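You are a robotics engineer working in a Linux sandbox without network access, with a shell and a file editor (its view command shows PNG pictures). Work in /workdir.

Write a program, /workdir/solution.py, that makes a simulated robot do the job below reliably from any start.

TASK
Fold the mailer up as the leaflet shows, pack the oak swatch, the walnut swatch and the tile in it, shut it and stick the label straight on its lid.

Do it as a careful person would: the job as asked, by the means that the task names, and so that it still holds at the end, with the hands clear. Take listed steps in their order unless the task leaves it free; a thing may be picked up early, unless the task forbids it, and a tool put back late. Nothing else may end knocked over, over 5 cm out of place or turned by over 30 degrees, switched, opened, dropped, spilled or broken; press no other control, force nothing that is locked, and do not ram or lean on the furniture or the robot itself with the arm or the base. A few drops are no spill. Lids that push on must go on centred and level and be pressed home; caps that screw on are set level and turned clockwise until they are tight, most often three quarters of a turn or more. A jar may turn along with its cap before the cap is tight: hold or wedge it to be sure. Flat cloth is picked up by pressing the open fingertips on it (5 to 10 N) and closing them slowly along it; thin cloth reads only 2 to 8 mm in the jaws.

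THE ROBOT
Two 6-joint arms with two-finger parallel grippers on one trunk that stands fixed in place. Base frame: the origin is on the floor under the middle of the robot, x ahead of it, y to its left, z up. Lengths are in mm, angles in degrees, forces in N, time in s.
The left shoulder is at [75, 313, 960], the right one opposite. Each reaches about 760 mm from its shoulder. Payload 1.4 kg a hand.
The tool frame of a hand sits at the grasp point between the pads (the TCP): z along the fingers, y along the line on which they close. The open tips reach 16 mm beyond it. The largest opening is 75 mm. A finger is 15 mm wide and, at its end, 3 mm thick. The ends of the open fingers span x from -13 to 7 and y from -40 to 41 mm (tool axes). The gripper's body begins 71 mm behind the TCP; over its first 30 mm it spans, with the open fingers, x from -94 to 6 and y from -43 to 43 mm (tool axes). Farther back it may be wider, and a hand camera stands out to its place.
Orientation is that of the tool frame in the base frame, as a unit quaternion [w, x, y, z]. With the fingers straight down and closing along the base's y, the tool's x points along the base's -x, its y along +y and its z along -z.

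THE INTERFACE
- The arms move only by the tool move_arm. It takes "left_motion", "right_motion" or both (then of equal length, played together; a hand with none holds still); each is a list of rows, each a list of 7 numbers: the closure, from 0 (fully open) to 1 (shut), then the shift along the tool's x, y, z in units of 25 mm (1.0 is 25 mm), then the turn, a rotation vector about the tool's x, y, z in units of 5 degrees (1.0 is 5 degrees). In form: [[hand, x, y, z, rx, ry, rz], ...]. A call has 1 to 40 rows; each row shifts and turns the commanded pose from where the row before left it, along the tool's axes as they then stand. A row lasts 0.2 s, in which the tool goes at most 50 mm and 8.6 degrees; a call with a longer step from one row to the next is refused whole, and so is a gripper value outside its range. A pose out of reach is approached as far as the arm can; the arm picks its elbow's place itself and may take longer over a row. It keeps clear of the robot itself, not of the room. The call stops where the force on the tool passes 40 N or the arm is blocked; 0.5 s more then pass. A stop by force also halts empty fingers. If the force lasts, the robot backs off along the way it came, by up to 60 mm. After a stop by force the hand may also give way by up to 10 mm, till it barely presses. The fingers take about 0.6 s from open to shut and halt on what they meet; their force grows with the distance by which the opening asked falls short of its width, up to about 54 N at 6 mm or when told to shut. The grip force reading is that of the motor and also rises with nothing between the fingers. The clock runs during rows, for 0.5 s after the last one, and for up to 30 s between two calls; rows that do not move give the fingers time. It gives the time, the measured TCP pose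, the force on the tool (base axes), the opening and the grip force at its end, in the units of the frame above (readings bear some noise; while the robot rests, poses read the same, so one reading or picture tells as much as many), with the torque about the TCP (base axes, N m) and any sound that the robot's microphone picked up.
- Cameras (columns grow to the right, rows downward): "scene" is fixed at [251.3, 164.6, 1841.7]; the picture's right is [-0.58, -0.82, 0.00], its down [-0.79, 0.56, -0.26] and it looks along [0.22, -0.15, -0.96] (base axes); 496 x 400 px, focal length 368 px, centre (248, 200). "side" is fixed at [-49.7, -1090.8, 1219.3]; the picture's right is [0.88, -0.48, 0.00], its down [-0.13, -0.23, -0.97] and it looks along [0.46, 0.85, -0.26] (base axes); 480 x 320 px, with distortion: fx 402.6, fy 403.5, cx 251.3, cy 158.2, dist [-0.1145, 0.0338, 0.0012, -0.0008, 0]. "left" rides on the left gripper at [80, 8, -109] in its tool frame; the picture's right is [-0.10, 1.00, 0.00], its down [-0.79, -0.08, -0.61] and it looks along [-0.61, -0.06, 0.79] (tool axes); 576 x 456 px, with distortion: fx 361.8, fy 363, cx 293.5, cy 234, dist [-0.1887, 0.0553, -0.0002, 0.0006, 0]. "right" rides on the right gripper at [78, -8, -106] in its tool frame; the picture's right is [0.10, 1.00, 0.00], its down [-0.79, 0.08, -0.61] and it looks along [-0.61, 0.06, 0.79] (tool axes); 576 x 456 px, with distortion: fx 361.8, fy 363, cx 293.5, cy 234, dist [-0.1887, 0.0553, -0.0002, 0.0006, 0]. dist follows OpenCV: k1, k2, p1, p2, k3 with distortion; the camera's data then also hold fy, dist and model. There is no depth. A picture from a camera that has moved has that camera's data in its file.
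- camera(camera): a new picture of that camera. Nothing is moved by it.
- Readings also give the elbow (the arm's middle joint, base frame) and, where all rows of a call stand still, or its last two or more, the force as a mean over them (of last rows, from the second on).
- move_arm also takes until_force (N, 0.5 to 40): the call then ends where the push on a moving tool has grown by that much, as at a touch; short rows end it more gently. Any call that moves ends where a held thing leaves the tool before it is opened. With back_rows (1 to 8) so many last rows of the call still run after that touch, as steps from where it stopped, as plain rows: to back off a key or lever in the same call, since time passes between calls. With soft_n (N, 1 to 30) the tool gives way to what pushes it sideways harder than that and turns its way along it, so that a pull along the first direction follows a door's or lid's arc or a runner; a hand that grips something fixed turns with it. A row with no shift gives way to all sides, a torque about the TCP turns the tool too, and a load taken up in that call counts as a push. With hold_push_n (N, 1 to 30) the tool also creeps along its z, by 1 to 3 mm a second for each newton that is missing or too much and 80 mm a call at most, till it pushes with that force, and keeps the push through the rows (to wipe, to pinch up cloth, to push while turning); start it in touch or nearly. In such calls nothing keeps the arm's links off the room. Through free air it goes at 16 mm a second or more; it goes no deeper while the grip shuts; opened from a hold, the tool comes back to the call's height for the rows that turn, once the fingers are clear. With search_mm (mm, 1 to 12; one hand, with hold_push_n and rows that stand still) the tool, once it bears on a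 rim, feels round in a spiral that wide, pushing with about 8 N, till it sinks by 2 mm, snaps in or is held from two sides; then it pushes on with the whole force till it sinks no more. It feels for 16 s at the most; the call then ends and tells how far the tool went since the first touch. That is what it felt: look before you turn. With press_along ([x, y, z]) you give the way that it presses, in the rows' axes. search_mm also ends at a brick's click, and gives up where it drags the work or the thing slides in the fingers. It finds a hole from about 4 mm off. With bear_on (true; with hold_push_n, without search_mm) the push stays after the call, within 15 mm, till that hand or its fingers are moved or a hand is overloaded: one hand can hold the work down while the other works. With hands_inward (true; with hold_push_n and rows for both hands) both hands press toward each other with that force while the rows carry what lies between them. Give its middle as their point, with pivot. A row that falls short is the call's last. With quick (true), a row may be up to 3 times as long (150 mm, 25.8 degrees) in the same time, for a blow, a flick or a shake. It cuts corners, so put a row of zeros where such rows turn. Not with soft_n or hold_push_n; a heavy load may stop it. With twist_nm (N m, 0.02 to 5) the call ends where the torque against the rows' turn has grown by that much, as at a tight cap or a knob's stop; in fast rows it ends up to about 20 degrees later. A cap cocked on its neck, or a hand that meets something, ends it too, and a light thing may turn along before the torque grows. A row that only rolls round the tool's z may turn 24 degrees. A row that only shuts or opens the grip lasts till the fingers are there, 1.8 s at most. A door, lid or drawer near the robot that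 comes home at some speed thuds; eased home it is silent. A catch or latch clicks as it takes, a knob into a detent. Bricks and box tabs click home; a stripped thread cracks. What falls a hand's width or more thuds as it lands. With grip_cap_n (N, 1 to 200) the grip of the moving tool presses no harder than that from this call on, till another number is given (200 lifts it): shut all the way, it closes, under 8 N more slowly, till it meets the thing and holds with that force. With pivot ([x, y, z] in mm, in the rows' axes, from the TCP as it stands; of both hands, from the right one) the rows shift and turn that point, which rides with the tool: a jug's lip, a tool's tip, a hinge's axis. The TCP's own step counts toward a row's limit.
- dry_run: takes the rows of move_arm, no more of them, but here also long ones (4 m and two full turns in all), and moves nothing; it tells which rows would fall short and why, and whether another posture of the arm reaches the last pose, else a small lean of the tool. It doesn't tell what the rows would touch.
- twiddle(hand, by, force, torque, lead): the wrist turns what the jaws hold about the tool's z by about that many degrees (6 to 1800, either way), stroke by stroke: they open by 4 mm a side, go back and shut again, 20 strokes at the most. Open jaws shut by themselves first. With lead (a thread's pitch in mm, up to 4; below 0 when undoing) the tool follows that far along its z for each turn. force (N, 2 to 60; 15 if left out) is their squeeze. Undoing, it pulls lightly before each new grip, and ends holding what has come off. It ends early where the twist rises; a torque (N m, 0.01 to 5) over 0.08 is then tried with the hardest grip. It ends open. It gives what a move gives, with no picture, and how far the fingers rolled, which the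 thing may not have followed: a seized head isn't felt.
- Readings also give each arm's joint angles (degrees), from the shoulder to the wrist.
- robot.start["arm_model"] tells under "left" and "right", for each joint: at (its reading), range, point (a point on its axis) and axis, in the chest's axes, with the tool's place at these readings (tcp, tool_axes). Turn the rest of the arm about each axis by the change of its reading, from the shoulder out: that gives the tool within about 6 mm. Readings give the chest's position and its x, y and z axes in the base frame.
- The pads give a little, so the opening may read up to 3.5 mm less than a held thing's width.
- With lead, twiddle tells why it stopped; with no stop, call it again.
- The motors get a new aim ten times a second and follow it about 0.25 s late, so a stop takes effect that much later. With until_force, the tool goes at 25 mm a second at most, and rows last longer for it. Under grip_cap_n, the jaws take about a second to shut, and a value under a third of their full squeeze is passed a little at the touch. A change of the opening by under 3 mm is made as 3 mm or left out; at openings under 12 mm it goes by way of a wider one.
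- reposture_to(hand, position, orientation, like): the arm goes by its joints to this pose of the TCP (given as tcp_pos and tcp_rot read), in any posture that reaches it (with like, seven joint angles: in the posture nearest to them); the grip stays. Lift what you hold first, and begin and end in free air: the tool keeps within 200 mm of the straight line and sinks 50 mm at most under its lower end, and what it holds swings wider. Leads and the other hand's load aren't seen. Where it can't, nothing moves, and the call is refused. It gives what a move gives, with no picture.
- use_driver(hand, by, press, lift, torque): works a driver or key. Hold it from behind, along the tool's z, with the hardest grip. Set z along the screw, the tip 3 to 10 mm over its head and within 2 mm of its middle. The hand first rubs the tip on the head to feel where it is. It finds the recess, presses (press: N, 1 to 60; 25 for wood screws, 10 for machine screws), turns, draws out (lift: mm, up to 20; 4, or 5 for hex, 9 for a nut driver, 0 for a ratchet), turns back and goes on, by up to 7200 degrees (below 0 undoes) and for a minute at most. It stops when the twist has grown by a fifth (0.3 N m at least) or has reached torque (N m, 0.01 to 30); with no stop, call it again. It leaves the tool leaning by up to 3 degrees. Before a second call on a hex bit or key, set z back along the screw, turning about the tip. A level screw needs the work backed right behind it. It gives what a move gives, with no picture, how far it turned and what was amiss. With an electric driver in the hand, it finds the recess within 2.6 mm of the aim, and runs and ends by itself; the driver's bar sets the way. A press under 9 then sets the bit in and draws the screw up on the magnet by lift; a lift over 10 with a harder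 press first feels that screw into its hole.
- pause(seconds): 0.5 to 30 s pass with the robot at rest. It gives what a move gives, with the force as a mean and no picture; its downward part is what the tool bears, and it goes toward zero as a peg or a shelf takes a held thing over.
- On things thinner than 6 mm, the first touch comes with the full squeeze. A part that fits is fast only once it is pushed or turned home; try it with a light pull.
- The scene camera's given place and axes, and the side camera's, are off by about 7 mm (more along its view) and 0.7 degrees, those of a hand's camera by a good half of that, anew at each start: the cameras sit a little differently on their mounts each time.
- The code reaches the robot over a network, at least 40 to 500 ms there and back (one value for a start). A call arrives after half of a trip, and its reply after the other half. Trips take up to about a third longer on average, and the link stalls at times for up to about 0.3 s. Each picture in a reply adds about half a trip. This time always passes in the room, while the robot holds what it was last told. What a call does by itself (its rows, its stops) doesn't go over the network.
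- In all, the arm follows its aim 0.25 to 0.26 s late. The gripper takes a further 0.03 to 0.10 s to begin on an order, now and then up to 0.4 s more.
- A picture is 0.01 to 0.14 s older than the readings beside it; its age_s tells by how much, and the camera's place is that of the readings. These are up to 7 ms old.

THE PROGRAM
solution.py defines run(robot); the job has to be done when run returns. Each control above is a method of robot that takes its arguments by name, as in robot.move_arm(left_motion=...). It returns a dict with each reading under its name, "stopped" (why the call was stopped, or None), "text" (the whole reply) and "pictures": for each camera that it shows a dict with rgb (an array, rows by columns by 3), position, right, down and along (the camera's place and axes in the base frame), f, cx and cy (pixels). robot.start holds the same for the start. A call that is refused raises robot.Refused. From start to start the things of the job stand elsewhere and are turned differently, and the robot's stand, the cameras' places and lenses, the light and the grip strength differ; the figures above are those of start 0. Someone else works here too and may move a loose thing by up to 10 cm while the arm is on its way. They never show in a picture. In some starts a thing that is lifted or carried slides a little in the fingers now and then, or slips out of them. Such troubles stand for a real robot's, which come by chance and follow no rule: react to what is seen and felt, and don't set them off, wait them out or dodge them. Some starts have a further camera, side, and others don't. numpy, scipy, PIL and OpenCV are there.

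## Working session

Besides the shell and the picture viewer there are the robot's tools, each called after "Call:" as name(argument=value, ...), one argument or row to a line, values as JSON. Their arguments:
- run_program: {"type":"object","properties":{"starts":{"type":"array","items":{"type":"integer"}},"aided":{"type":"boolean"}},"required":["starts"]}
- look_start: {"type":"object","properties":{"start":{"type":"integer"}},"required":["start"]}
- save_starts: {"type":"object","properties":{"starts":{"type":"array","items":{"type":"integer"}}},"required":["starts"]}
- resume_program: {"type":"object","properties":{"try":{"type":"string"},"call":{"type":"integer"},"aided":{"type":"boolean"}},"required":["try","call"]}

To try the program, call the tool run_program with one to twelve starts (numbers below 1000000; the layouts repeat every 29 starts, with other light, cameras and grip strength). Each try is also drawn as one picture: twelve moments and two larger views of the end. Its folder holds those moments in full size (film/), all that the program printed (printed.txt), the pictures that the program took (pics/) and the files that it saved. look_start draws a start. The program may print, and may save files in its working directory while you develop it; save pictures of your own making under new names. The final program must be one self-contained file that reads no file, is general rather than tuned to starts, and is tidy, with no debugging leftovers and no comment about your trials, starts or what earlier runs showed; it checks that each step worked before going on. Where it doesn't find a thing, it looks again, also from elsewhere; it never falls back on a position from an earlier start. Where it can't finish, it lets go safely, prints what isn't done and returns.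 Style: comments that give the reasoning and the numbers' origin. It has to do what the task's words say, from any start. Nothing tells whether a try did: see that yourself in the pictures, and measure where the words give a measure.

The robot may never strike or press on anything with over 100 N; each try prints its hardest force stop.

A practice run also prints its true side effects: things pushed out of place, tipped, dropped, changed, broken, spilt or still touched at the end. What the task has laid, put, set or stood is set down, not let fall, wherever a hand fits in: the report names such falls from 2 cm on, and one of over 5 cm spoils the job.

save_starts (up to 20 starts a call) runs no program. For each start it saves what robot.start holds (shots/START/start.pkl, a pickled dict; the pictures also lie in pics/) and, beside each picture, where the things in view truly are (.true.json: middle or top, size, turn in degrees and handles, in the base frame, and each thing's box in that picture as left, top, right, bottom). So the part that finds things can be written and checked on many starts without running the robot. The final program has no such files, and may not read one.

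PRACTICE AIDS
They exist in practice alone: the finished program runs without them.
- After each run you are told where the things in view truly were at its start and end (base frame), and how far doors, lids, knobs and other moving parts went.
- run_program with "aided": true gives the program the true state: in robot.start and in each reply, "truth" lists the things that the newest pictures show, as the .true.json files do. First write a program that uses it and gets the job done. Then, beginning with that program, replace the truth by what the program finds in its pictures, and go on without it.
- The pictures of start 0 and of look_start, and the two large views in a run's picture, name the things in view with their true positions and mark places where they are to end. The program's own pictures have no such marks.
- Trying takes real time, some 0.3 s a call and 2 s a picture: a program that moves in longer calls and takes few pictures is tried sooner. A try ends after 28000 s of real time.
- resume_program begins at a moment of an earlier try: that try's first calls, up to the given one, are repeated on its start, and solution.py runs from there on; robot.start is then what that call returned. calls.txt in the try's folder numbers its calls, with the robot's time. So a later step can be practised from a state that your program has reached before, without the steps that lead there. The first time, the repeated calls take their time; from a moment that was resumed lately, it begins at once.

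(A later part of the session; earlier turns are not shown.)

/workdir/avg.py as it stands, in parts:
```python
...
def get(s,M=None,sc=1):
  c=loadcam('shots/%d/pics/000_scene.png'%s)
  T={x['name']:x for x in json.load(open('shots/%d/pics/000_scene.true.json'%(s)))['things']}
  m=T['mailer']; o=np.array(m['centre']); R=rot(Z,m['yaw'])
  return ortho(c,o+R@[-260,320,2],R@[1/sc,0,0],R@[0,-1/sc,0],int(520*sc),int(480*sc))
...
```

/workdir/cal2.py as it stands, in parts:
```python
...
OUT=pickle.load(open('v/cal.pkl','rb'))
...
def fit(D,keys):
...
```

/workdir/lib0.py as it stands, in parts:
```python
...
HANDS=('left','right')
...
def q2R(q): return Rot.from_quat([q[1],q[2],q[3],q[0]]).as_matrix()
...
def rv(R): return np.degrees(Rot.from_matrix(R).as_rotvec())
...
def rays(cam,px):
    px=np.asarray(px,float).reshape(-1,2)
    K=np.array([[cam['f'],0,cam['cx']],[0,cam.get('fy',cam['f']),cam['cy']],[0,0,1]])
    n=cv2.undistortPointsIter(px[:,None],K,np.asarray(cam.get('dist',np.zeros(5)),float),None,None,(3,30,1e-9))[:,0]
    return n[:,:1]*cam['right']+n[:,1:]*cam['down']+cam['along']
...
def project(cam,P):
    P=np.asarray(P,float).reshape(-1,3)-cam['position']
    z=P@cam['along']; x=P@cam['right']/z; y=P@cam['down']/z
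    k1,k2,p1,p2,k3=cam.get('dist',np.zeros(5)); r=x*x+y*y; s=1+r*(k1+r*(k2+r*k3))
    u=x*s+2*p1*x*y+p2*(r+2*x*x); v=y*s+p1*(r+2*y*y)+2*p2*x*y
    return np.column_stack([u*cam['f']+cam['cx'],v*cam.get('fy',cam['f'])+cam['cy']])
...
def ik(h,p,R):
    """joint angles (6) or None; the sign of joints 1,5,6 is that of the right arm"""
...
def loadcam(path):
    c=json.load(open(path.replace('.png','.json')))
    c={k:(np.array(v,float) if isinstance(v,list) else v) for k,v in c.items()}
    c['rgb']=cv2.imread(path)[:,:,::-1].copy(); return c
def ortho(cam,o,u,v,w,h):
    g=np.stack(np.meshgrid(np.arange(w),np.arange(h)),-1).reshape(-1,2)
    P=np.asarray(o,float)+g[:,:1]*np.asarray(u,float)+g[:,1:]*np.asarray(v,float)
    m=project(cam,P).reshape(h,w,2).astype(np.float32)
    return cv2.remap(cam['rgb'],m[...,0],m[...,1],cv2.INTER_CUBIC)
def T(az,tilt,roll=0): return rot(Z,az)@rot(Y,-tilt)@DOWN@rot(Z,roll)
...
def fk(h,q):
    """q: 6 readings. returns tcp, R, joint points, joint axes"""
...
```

View /workdir/v/a.png

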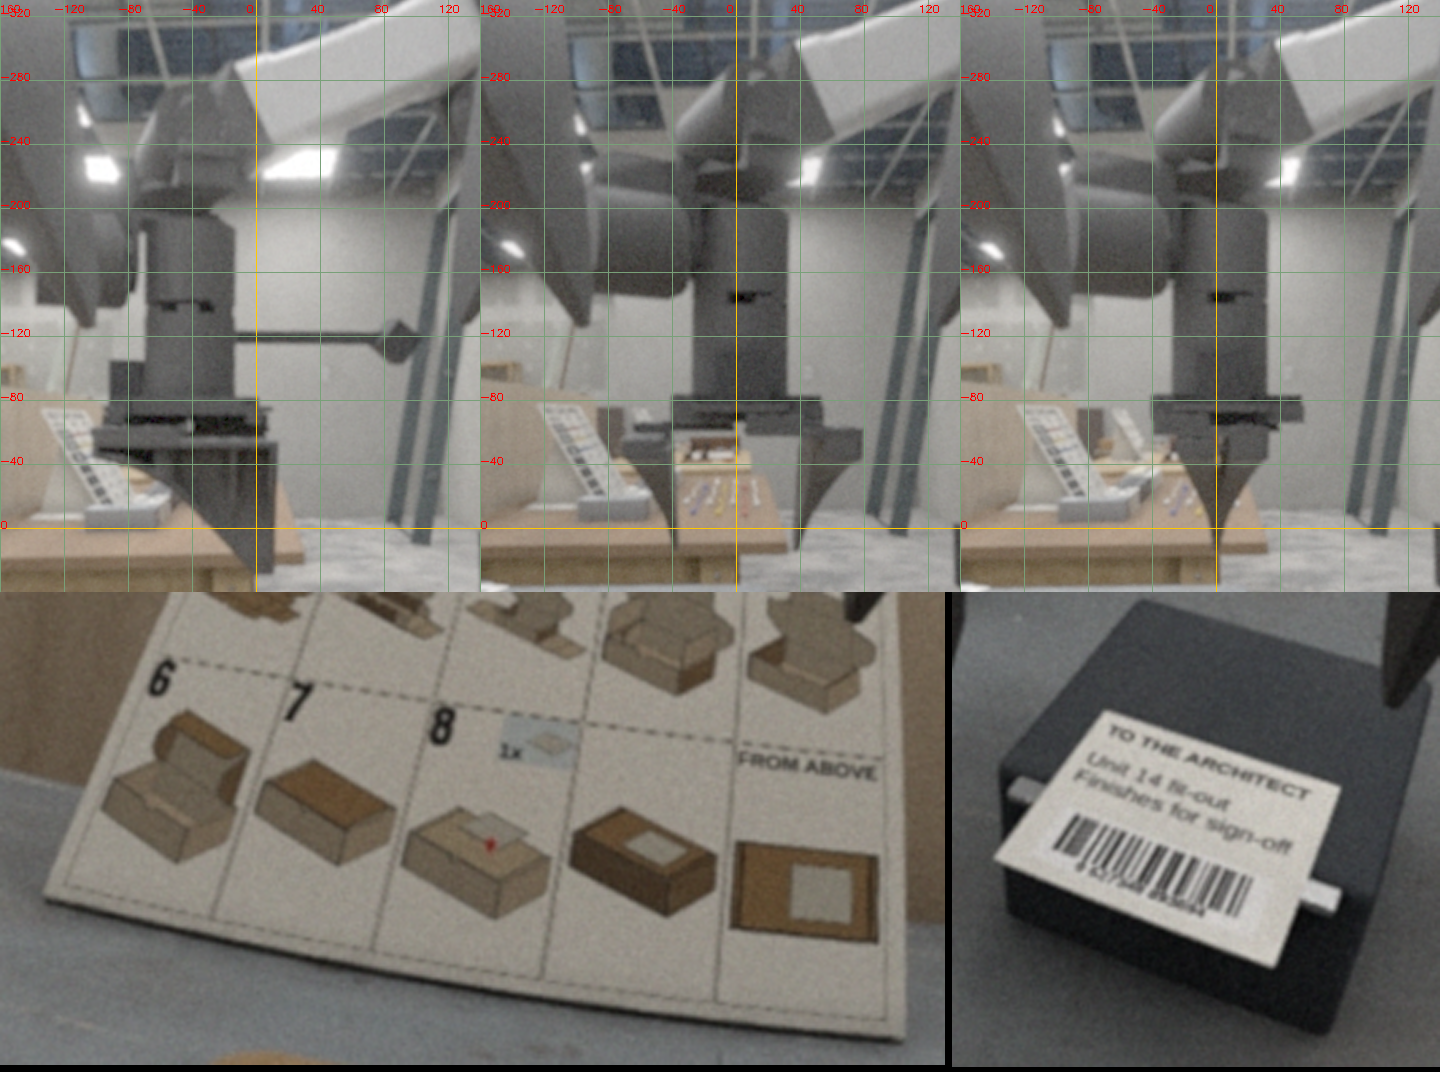

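```bash
cd /workdir && cat > t.py <<'E'
from lib0 import *
ims=[];S=4.4
for s in range(30):
    if s==29: ims.append(ims[0]*0);break
    c=loadcam('shots/%d/pics/000_scene.png'%s)
    im=ortho(c,[950,700,740],[0,-S,0],[-S,0,0],int(1400/S),int(850/S))[:,:,::-1].copy()
    im=(255*(im/255.)**.7).astype(np.uint8)
    for x in (200,400,600,800): cv2.line(im,(0,int((950-x)/S)),(8,int((950-x)/S)),(0,255,255),1)
    cv2.drawMarker(im,(int(700/S),int(550/S)),(0,0,255),0,8)
    cv2.putText(im,str(s),(12,14),0,.5,(0,255,255),2); ims.append(im)
cv2.imwrite('v/a.png',np.vstack([np.hstack(ims[i:i+5]) for i in range(0,30,5)]))
E
python3 t.py
```

```text
(no output)
```

View /workdir/v/a.png

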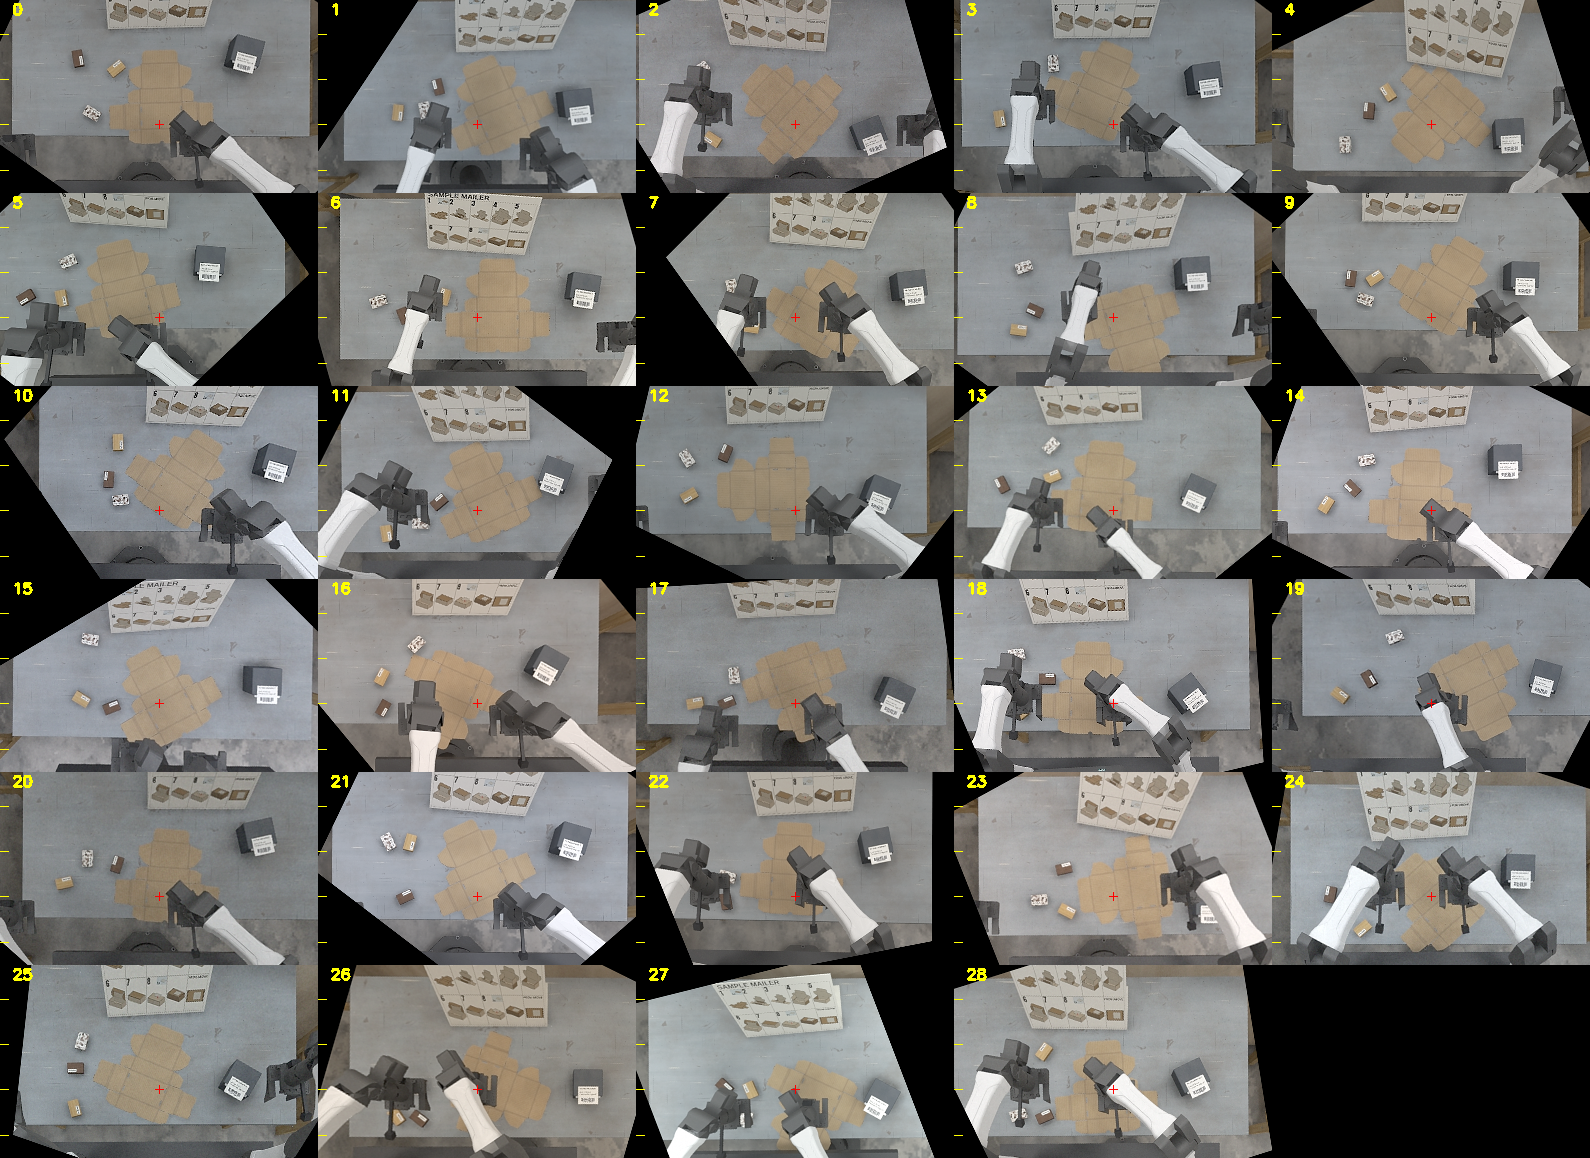

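```bash
cd /workdir && cat > t.py <<'E'
from lib0 import *
np.set_printoptions(precision=2)
E=[]
for s in range(29):
    r=pickle.load(open('shots/%d/start.pkl'%s,'rb'))
    for h in HANDS:
        q=np.array(r[h+'_joint angles'])[[0,1,3,4,5,6]]; p,R,_,_=fk(h,q)
        E.append(np.r_[p-r[h+'_tcp_pos'],rv(R@q2R(r[h+'_tcp_rot']).T),r['chest position']])
E=np.array(E); print(E.mean(0),E.std(0),np.abs(E-E.mean(0)).max(0))
print(r['arm_model']['right'])
# tracking error by joint
for s in (0,14,22,29):
  rec=pickle.load(open('runs/012_start%d/rec.pkl'%s,'rb'))
  for h in HANDS:
    D=[];prev=None
    for e in rec:
        qc=ik(h,*e['cmd'][h]); r=e['r']; q=ik(h,np.array(r[h+'_tcp_pos']),q2R(r[h+'_tcp_rot']))
        if prev is not None and np.abs(qc-prev).max()>5 and h+'_mean force' in r:
            p,R,JP,JA=fk(h,q); m=[(JP[2],1.2),(JP[3],1.0),(p-R@[44,0,90],0.9)]
            tau=np.array([sum(np.cross(a-JP[i],-Z*w*9.8)@JA[i] for k,(a,w) in enumerate(m) if k>=(0,0,1,2,2,2)[i])/1000 for i in range(6)])
            D.append((q-qc,np.sign(qc-prev)*(np.abs(qc-prev)>2),tau))
        prev=qc
    e,d,t=map(np.array,zip(*D)); out=[]
    for j in range(6):
        A=np.c_[np.ones(len(e)),d[:,j]]; x=np.linalg.lstsq(A,e[:,j],rcond=None)[0]; out.append('%5.2f %5.2f (%.2f)'%(*x,np.std(e[:,j]-A@x)))
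    print(s,h[0],' | '.join(out))
E
python3 t.py
```

```text
[ -0.    -0.06  -0.03  -0.01  -0.01  -0.02  -0.02   0.01 959.97] [0.21 0.22 0.23 0.06 0.06 0.06 0.13 0.1  0.11] [0.47 0.45 0.52 0.15 0.13 0.13 0.32 0.31 0.23]
{'at': [45.82, 20.6, 0.0, 85.96, 73.4, 90.17, 45.65], 'range': [[-148.0, 173.0], [-88.0, 118.0], [0.0, 0.0], [2.0, 175.0], [-88.0, 88.0], [2.0, 178.0], [-118.0, 118.0]], 'point': [[60.0, -300.0, -40.9], [73.9, -285.6, 0.0], [73.9, -285.6, 0.0], [138.7, -219.0, 247.1], [314.2, -38.3, 234.8], [341.8, -10.0, 160.8], [314.4, -38.4, 125.5]], 'axis': [[0.0, 0.0, 1.0], [-0.7172, 0.6969, 0.0], [0.0, 0.0, 0.0], [-0.7172, 0.6969, 0.0], [-0.7172, 0.6969, 0.0], [-0.6969, -0.7172, -0.0008], [0.0027, -0.0015, -1.0]], 'slides': [False, False, False, False, False, False, False], 'tcp': [270.7, -38.7, -5.6], 'tool_axes': [[-1.0, -0.0031, -0.0027], [-0.0031, 1.0, -0.0015], [0.0027, -0.0015, -1.0]]}
0 l -0.03 -0.15 (0.12) |  0.27 -0.20 (0.32) | -0.33  0.16 (0.58) |  0.23  0.01 (0.35) | -0.13 -0.25 (0.13) | -0.13 -0.34 (0.19)
0 r  0.17 -0.10 (0.09) | -0.03 -0.41 (0.35) |  0.21 -0.19 (0.64) | -0.09 -0.21 (0.41) |  0.07 -0.19 (0.14) |  0.06 -0.24 (0.19)
14 l -0.06 -0.07 (0.10) | -0.04 -0.34 (0.20) |  0.15 -0.08 (0.29) | -0.00 -0.05 (0.28) | -0.00 -0.25 (0.10) |  0.00 -0.23 (0.16)
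14 r -0.02 -0.06 (0.11) |  0.01 -0.39 (0.26) | -0.11 -0.25 (0.35) |  0.14 -0.32 (0.29) |  0.04 -0.16 (0.18) |  0.04 -0.17 (0.14)
22 l  0.10 -0.17 (0.16) |  0.19 -0.46 (0.20) | -0.15 -0.37 (0.21) | -0.07 -0.09 (0.28) | -0.08 -0.16 (0.16) | -0.01 -0.18 (0.18)
22 r  0.02 -0.11 (0.16) | -0.19 -0.43 (0.57) |  0.44 -0.27 (1.04) | -0.24 -0.13 (0.62) | -0.04 -0.19 (0.16) |  0.06 -0.21 (0.20)
29 l  0.07 -0.18 (0.11) |  0.35 -0.18 (0.40) | -0.48  0.16 (0.94) |  0.22 -0.01 (0.63) |  0.06 -0.22 (0.14) | -0.07 -0.24 (0.18)
29 r  0.04 -0.02 (0.16) | -0.10 -0.35 (0.36) |  0.14 -0.27 (0.77) |  0.04 -0.27 (0.55) | -0.09 -0.19 (0.06) | -0.03 -0.19 (0.21)
```

```bash
mkdir -p /workdir/src /workdir/cache && cd /workdir && cat > src/a_geom.py <<'E'
import numpy as np
import cv2
from scipy.optimize import least_squares

# ---------------------------------------------------------------- geometry
# Lengths in mm, angles in degrees, forces in N.

X, Y, Z = np.eye(3)


class Trouble(Exception):
    """A step that could not be done."""


def vec(*numbers):
    return np.array(numbers, float)


def norm(v):
    return float(np.linalg.norm(v))


def unit(v):
    return np.asarray(v, float) / norm(v)


def sin(angle):
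    return np.sin(np.radians(angle))


def cos(angle):
    return np.cos(np.radians(angle))


def bearing(v):
    return float(np.degrees(np.arctan2(v[1], v[0])))


def wrap(angle, period=360):
    return (angle + period / 2) % period - period / 2


def turn(rotvec):
    """Rotation matrix of a rotation vector."""
    return cv2.Rodrigues(np.radians(np.asarray(rotvec, float)))[0]


def rotvec(R):
    """Rotation vector of a matrix (by way of the quaternion, which stays exact for small turns)."""
    v = vec(R[2, 1] - R[1, 2], R[0, 2] - R[2, 0], R[1, 0] - R[0, 1])
    angle = np.arctan2(norm(v), np.trace(R) - 1)
    if angle > 3:
        return np.degrees(cv2.Rodrigues(R)[0].ravel())
    return np.degrees(angle) * v / max(norm(v), 1e-12)


def from_quaternion(q):
    half = np.degrees(np.arctan2(norm(q[1:]), q[0]))
    return turn(2 * half * np.array(q[1:]) / max(norm(q[1:]), 1e-12))


def tool(heading, tilt=0, lean=0):
    """Tool axes, fingers down, with the camera behind and the jaws closing across the heading.

    tilt swings the tips toward the heading, lean swings them to its left (along the jaws)."""
    return turn(Z * heading) @ turn(X * lean) @ turn(-Y * tilt) @ np.diag([-1.0, 1.0, -1.0])

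E
cat > src/b_arm.py <<'E'

# ---------------------------------------------------------------- the arms

# Link lengths and joint ranges as robot.start["arm_model"] gives them.
UPPER_ARM, FOREARM, WRIST, HAND, CRANK = 264.0, (245.0, 60.0), 74.0, 166.3, 44.0
JOINT_RANGE = np.array([[-148, 173], [-88, 118], [15, 175], [-88, 88], [2, 178], [-118, 118]], float)
JOINT_STIFFNESS = np.radians([80, 80, 80, 12, 12, 12]) * 1000    # N mm a degree, from push against sag
TIP = vec(0, 0, 16)             # the middle between the fingertips, from the TCP
FULL_OPENING = 75.0

# What the readings are off by, found anew in every run: joint zeros (6), give of the links under
# their weight (6), turn (3) and shift (3) of the shoulder, turn (3) and shift (3) of the camera.
ERROR_USUAL = np.r_[np.zeros(6), 0, .05, .05, .5, .7, 0, 0, -1, 0, 0, 0, 4, np.zeros(6)]
ERROR_SPREAD = np.r_[1, 1, 1, 3, 3, 3, .01, .1, .1, .4, .5, .01, .7, .7, .7, 12, 8, 8, .4, .4, .4, 5, 5, 7]


class Pose:
    """A place for the fingertips, with the jaws' opening and the push they are to exert there."""

    def __init__(self, p, R, opening=0.0, push=(0, 0, 0)):
        self.p, self.R, self.opening, self.push = np.array(p, float), R, opening, np.array(push, float)

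    def but(self, shift=(0, 0, 0), opening=None, push=(0, 0, 0)):
        return Pose(self.p + shift, self.R, self.opening if opening is None else opening, push)

    def back(self, distance, opening=None):
        return self.but(-distance * self.R[:, 2], opening)

    def toward(self, other, t):
        R = self.R @ turn(t * rotvec(self.R.T @ other.R))
        return Pose(self.p + t * (other.p - self.p), R, self.opening + t * (other.opening - self.opening),
                    self.push + t * (other.push - self.push))


class Arm:
    """One arm's kinematics, as read by its motors and as they truly are."""

    def __init__(self, name):
        self.name = name
        self.side = 1 if name == "left" else -1
        self.shoulder = vec(60, 300 * self.side, 960)
        self.error = ERROR_USUAL.copy()
        self.q = None           # joint readings
        self.aim = None         # TCP pose last commanded
        self.goal = None        # the Pose that this was meant to give
        self.trim = np.zeros(6)  # added to the joints' aim against friction and load
        self.opening = FULL_OPENING

    def chain(self, q):
        """TCP, tool axes and each joint's point and axis."""
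        s = -self.side
        R, p = np.eye(3), self.shoulder
        links = (vec(20, 0, 0), Z * UPPER_ARM, vec(FOREARM[0], 0, FOREARM[1]), X * WRIST, X * 0,
                 vec(HAND, 0, -CRANK))
        points, axes = [], []
        for axis, angle, link in zip((s * Z, Y, Y, Y, -s * Z, s * X), q - vec(0, 0, 90, 0, 90, 0), links):
            points.append(p)
            axes.append(R @ axis)
            R = R @ turn(axis * angle)
            p = p + R @ link
        return p, R @ np.array([-Z, Y, X]).T, np.array(points), np.array(axes)

    def joints(self, p, R):
        """Joint angles that put the TCP there, elbow up; None if it is too far."""
        z = R[:, 2]
        centre = p - HAND * z - CRANK * R[:, 0] - self.shoulder
        swing = bearing(centre)
        out, across = vec(cos(swing), sin(swing), 0), vec(-sin(swing), cos(swing), 0)
        link = z - across * (z @ across)
        if norm(link) < 1e-3:
            return None
        link = unit(link)
        wrist = centre - WRIST * link
        reach, fore = vec(wrist @ out - 20, wrist[2]), norm(FOREARM)
        d = norm(reach)
        if not 60 < d < UPPER_ARM + fore - 0.01:
            return None
        at_shoulder = np.degrees(np.arccos((UPPER_ARM ** 2 + d * d - fore ** 2) / (2 * UPPER_ARM * d)))
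        at_elbow = np.degrees(np.arccos((UPPER_ARM ** 2 + fore ** 2 - d * d) / (2 * UPPER_ARM * fore)))
        lift = 90 - bearing(reach) - at_shoulder
        elbow = 180 + bearing(FOREARM) - at_elbow
        pitch = wrap(bearing((link @ out, -link[2])) - lift - elbow + 90)
        yaw = bearing((z @ link, z @ across))
        rest = np.cross(across, link)
        roll = bearing((rest @ R[:, 0], np.cross(rest, R[:, 0]) @ z))
        s = -self.side
        return vec(s * swing, lift, elbow, pitch, 90 - s * yaw, s * roll)

    def weight_torques(self, q):
        """N m on each joint from about a kilogram each at the elbow, the wrist and the hand."""
        p, R, points, axes = self.chain(q)
        masses = ((points[2], 12, 2), (points[3], 10, 3), (p - R @ vec(CRANK, 0, 90), 9, 6))
        torques = np.zeros(6)
        for place, weight, count in masses:
            torques[:count] += (np.cross(place - points, -Z * weight) * axes).sum(1)[:count] / 1000
        return torques

    def truly(self, q, error=None, torques=None):
        """Where the TCP and the tool axes truly are at these readings."""
        e = self.error if error is None else error
        torques = self.weight_torques(q) if torques is None else torques
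        p, R = self.chain(q + e[:6] + e[6:12] * torques)[:2]
        tilt, middle = turn(e[12:15]), vec(400, 0, 800)
        return middle + tilt @ (p - middle) + e[15:18], tilt @ R

    def solve(self, pose, spare=1.0):
        """The readings at which the fingertips truly are at the pose; None if out of reach."""
        e = self.error
        tilt, middle = turn(e[12:15]), vec(400, 0, 800)
        q = self.joints(middle + tilt.T @ (pose.p - pose.R @ TIP - e[15:18] - middle), tilt.T @ pose.R)
        if q is None:
            return None
        q = q - e[:6] - e[6:12] * self.weight_torques(q)
        return q if self.leeway(q) >= spare else None

    @staticmethod
    def leeway(q):
        return float(min((q - JOINT_RANGE[:, 0]).min(), (JOINT_RANGE[:, 1] - q).min()))

    def yielding(self, q, push):
        """How far the soft joints must be aimed beyond q for the tips to exert that push."""
        p, R, points, axes = self.chain(q)
        return np.cross(axes, p + R @ TIP - points) @ push / JOINT_STIFFNESS

    def at(self, q=None):
        """The fingertips' true pose now, or at other readings."""
        p, R = self.truly(self.q if q is None else q)
        return Pose(p + R @ TIP, R, self.opening)


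class Body:
    """Both arms: turns poses of the fingertips into rows and keeps track of the readings."""

    def __init__(self, robot):
        self.robot = robot
        self.left, self.right = self.arms = Arm("left"), Arm("right")
        self.read(robot.start)
        for arm in self.arms:
            self.anchor(arm)

    def read(self, reply):
        self.reply = reply
        for arm in self.arms:
            arm.read_pose = np.array(reply[arm.name + "_tcp_pos"]), from_quaternion(reply[arm.name + "_tcp_rot"])
            arm.q = np.delete(reply[arm.name + "_joint angles"], 2)
            arm.opening = reply[arm.name + "_opening"]

    @staticmethod
    def anchor(arm):
        """Rows count from the last commanded pose; after a stop that is where the hand stands."""
        opening = arm.goal.opening if arm.goal else arm.opening
        arm.aim, arm.goal, arm.trim = arm.read_pose, arm.at().but(opening=opening), np.zeros(6)

    def play(self, tracks, rest=0, **options):
        """Send each arm through its list of (joint aims, opening). True if nothing stopped it."""
        count = max(len(track) for track in tracks.values()) + rest
        for first in range(0, count, 40):
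            motions = {}
            for arm, track in tracks.items():
                rows = motions[arm.name + "_motion"] = []
                for i in range(first, min(first + 40, count)):
                    q, opening = track[min(i, len(track) - 1)]
                    (p0, R0), (p1, R1) = arm.aim, arm.chain(q)[:2]
                    closure = float(np.clip(1 - opening / FULL_OPENING, 0, 1))
                    rows.append([closure, *(R0.T @ (p1 - p0) / 25).tolist(), *(rotvec(R0.T @ R1) / 5).tolist()])
                    arm.aim = p1, R1
            self.read(self.robot.move_arm(**motions, **options))
            short = [arm for arm in tracks
                     if any(arm.name in key and "out of reach" in key for key in self.reply)]
            if self.reply["stopped"] or short:
                for arm in short or tracks:
                    self.anchor(arm)
                return False
        return True

    def track(self, arm, poses, step):
        """Joint aims along straight lines through the poses, at most step mm a row."""
        track, here = [], arm.goal
        q = arm.joints(*arm.aim)
        for goal in poses:
            count = int(np.ceil(max(1, norm(goal.p - here.p) / step, norm(rotvec(here.R.T @ goal.R)) / 7,
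                                    norm(goal.push - here.push) / 5)))
            for i in range(1, count + 1):
                pose = here.toward(goal, i / count)
                aim = arm.solve(pose, spare=0)
                if aim is None:
                    raise Trouble("the %s hand can't reach %s" % (arm.name, np.round(pose.p)))
                aim = aim + arm.yielding(aim, pose.push) + arm.trim
                track += [(a, pose.opening) for a in self.between(arm, q, aim)]
                q = aim
            here = goal
        arm.goal = here
        return track

    @staticmethod
    def between(arm, q0, q1, step=45, angle=8):
        """Joint aims from q0 to q1, close enough for the limits of a row (50 mm, 8.6 degrees)."""
        count = 1
        while True:
            aims = [q0 + (q1 - q0) * i / count for i in range(count + 1)]
            poses = [arm.chain(q)[:2] for q in aims]
            worst = max(max(norm(b[0] - a[0]) / step, norm(rotvec(a[1].T @ b[1])) / angle)
                        for a, b in zip(poses, poses[1:]))
            if worst <= 1:
                return aims[1:]
            count = max(count + 1, int(np.ceil(count * worst)))

    def move(self, arm, *poses, step=25, rest=0, **options):
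        """Straight lines through the poses."""
        return self.play({arm: self.track(arm, poses, step)}, rest, **options)

    def swing(self, goals, rest=0):
        """Through free air by the joints, which can't run into a joint's limit on the way."""
        tracks = {}
        for arm, poses in goals.items():
            q, tracks[arm] = arm.joints(*arm.aim), []
            for pose in poses:
                aim = arm.solve(pose, spare=0)
                if aim is None:
                    raise Trouble("the %s hand can't reach %s" % (arm.name, np.round(pose.p)))
                tracks[arm] += [(a, pose.opening) for a in self.between(arm, q, aim)]
                q = aim
            arm.goal, arm.trim = poses[-1], np.zeros(6)
        return self.play(tracks, rest)

    def settle(self, arm, within=1.2, rounds=4, axes=(1, 1, 1), most=25):
        """Aim beyond the goal by what friction and load keep the tips short of it; returns what is left."""
        for _ in range(rounds):
            miss = (arm.goal.p - arm.at().p) * axes
            if norm(miss) <= within:
                break
            wanted = Pose(arm.at().p + miss * min(1, most / norm(miss)), arm.goal.R)
            q = arm.solve(wanted, spare=-3)
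            if q is None:
                break
            arm.trim = arm.trim + q - arm.q
            self.move(arm, arm.goal, rest=1)
        return norm((arm.goal.p - arm.at().p) * axes)

E
cat > t.py <<'E'
exec(open('src/a_geom.py').read()+open('src/b_arm.py').read())
import pickle,time
E=[]
for s in range(29):
    r=pickle.load(open('shots/%d/start.pkl'%s,'rb'))
    for h in ('left','right'):
        a=Arm(h); q=np.delete(r[h+'_joint angles'],2); p,R=a.chain(q)[:2]
        q2=q+np.random.randn(6)*15; P=a.at(q2); q3=a.solve(P,-99)
        E.append(np.r_[p-r[h+'_tcp_pos'],rotvec(R@from_quaternion(r[h+'_tcp_rot']).T),a.joints(p,R)-q,np.abs(q3-q2).max()])
print(np.abs(E).max(0).round(2))
t=time.time();[a.solve(P) for i in range(100)];print((time.time()-t)*10,'ms')
E
python3 t.py
```

```text
[0.47 0.48 0.55 0.16 0.14 0.14 0.   0.   0.   0.   0.   0.   0.01]
0.549318790435791 ms
```

```bash
cd /workdir && cat > t.py <<'E'
from lib0 import *
np.set_printoptions(precision=2)
def tips(img,cam,p,R,x0=-8):
    out=[]
    for y in (-39,39):
        c=project(cam,p+R@[x0,y,16])[0]; a=np.round(c).astype(int)-[30,30]
        w=cv2.resize(img[a[1]:a[1]+70,a[0]:a[0]+60].astype(np.float32),None,fx=4,fy=4,interpolation=cv2.INTER_CUBIC)
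        lo=np.percentile(w,5); hi=np.median(w[:40])
        if hi<2*lo or w[:40].std()>12: return None
        n,l=cv2.connectedComponents((w<(lo+hi)/2+3).astype(np.uint8)); k=np.bincount(l[-1][l[-1]>0]).argmax()
        ys,xs=np.nonzero(l==k); top=ys.min()
        if top<8: return None
        out.append(a+(np.array([xs[(ys>=top+6)&(ys<top+12)].mean(),top])+.5)/4-.5)
    return np.array(out)
def locate(cam,px,R):
    d=rays(cam,px); s=np.linalg.lstsq(np.c_[-d[0],d[1]],R[:,1]*78,rcond=None)[0]
    return cam['position']+(d[0]*s[0]+d[1]*s[1])/2, R.T@(d[1]*s[1]-d[0]*s[0])
E=[]
for s in range(29):
    r=pickle.load(open('shots/%d/start.pkl'%s,'rb'))
    for h in HANDS:
        cam=r['pictures'][h]; p=np.array(r[h+'_tcp_pos']);R=q2R(r[h+'_tcp_rot'])
        try: px=tips(cam['rgb'].max(2),cam,p,R)
        except Exception as e: px=None
        if px is None: continue
        m,d=locate(cam,px,R); E.append(np.r_[R.T@(m-p),d])
E=np.array(E); print(len(E),E.mean(0),np.median(E,0),E.std(0))
from cal2 import OUT,fit
F=[]
for s in OUT:
    for h in HANDS:
        D=[d for d in OUT[s] if d[0]==h]; P,_,_=fit(D,['br','bt','ct','cr','q','sag'])
        A=np.max([d[2]['rgb'].max(2) for d in D[::2]],0); _,r,cam=D[0][:3];p=np.array(r[h+'_tcp_pos']);R=q2R(r[h+'_tcp_rot'])
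        px=tips(A,cam,p,R)
        k=dict(cam);k['position']=cam['position']+R@P['ct']; Q=R@Rot.from_rotvec(np.radians(P['cr'])).as_matrix()@R.T
        for a in('right','down','along'):k[a]=Q@cam[a]
        m,d=locate(k,px,R); F.append(np.r_[R.T@(m-p),d]); print(s,h,F[-1],P['ct'],P['sag'])
print(np.mean(F,0))
E
python3 t.py
```

```text
6 [ 4.14  0.25 12.03  0.01 78.    0.01] [ 4.4   1.13 11.12 -0.12 78.   -0.07] [1.96 1.73 2.91 0.46 0.01 0.29]Traceback (most recent call last):
  File "/workdir/t.py", line 37, in <module>
    m,d=locate(k,px,R); F.append(np.r_[R.T@(m-p),d]); print(s,h,F[-1],P['ct'],P['sag'])
        ~~~~~~^^^^^^^^
  File "/workdir/t.py", line 16, in locate
    d=rays(cam,px); s=np.linalg.lstsq(np.c_[-d[0],d[1]],R[:,1]*78,rcond=None)[0]
  File "/workdir/lib0.py", line 18, in rays
    px=np.asarray(px,float).reshape(-1,2)
ValueError: cannot reshape array of size 1 into shape (2)
```

```bash
cd /workdir && sed -i 's/x0=-8/x0=5/; s/if hi<2\*lo or w\[:40\].std()>12: return None/if hi<1.6*lo or w[:40].min()<(lo+hi)\/2+3: return None/' t.py && python3 t.py
```

```text
23 [ 6.33 -0.15 14.36  0.17 77.93  0.1 ] [ 4.93  0.64 14.53  0.24 78.    0.14] [3.92 2.98 5.06 2.01 0.22 1.19]
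0 left [ 7.03  1.68 17.12  1.02 77.98  0.62] [1.96 1.33 0.77] [ 0.    0.05  0.2   0.04  1.39 -0.  ]
0 right [ 8.27  0.06 12.54  0.59 77.99  0.34] [  6.13  -2.74 -14.89] [-0.    0.01 -0.04  0.45  0.39 -0.  ]
29 left [10.6   1.91 19.53  0.82 77.99  0.48] [-2.04 -0.96  7.5 ] [-0.    0.07  0.13  0.22  1.29  0.  ]
29 right [ 6.54 -0.1  14.85 -0.46 78.   -0.27] [-3.05  0.53  3.79] [-0.    0.01 -0.02  0.41  0.53 -0.  ]
14 left [ 5.88 -0.18 13.04  0.39 78.    0.24] [ 0.2  -0.76  0.38] [ 0.    0.12  0.03  0.35  0.45 -0.  ]
14 right [ 5.27  0.29 14.74 -0.54 77.99 -0.32] [ 1.67 -4.91 -5.75] [-0.    0.08 -0.17  0.85  0.97  0.01]
22 left [ 6.95 -0.47 13.74  0.14 78.    0.08] [-4.35 -5.73  0.19] [ 0.    0.16 -0.17  0.37  1.39  0.01]
22 right [ 4.47  0.3  16.61 -0.72 77.99 -0.41] [-2.21  2.01 -1.8 ] [-0.    0.08 -0.01  0.7   1.24  0.01]
[ 6.88  0.44 15.27  0.15 77.99  0.09]
```

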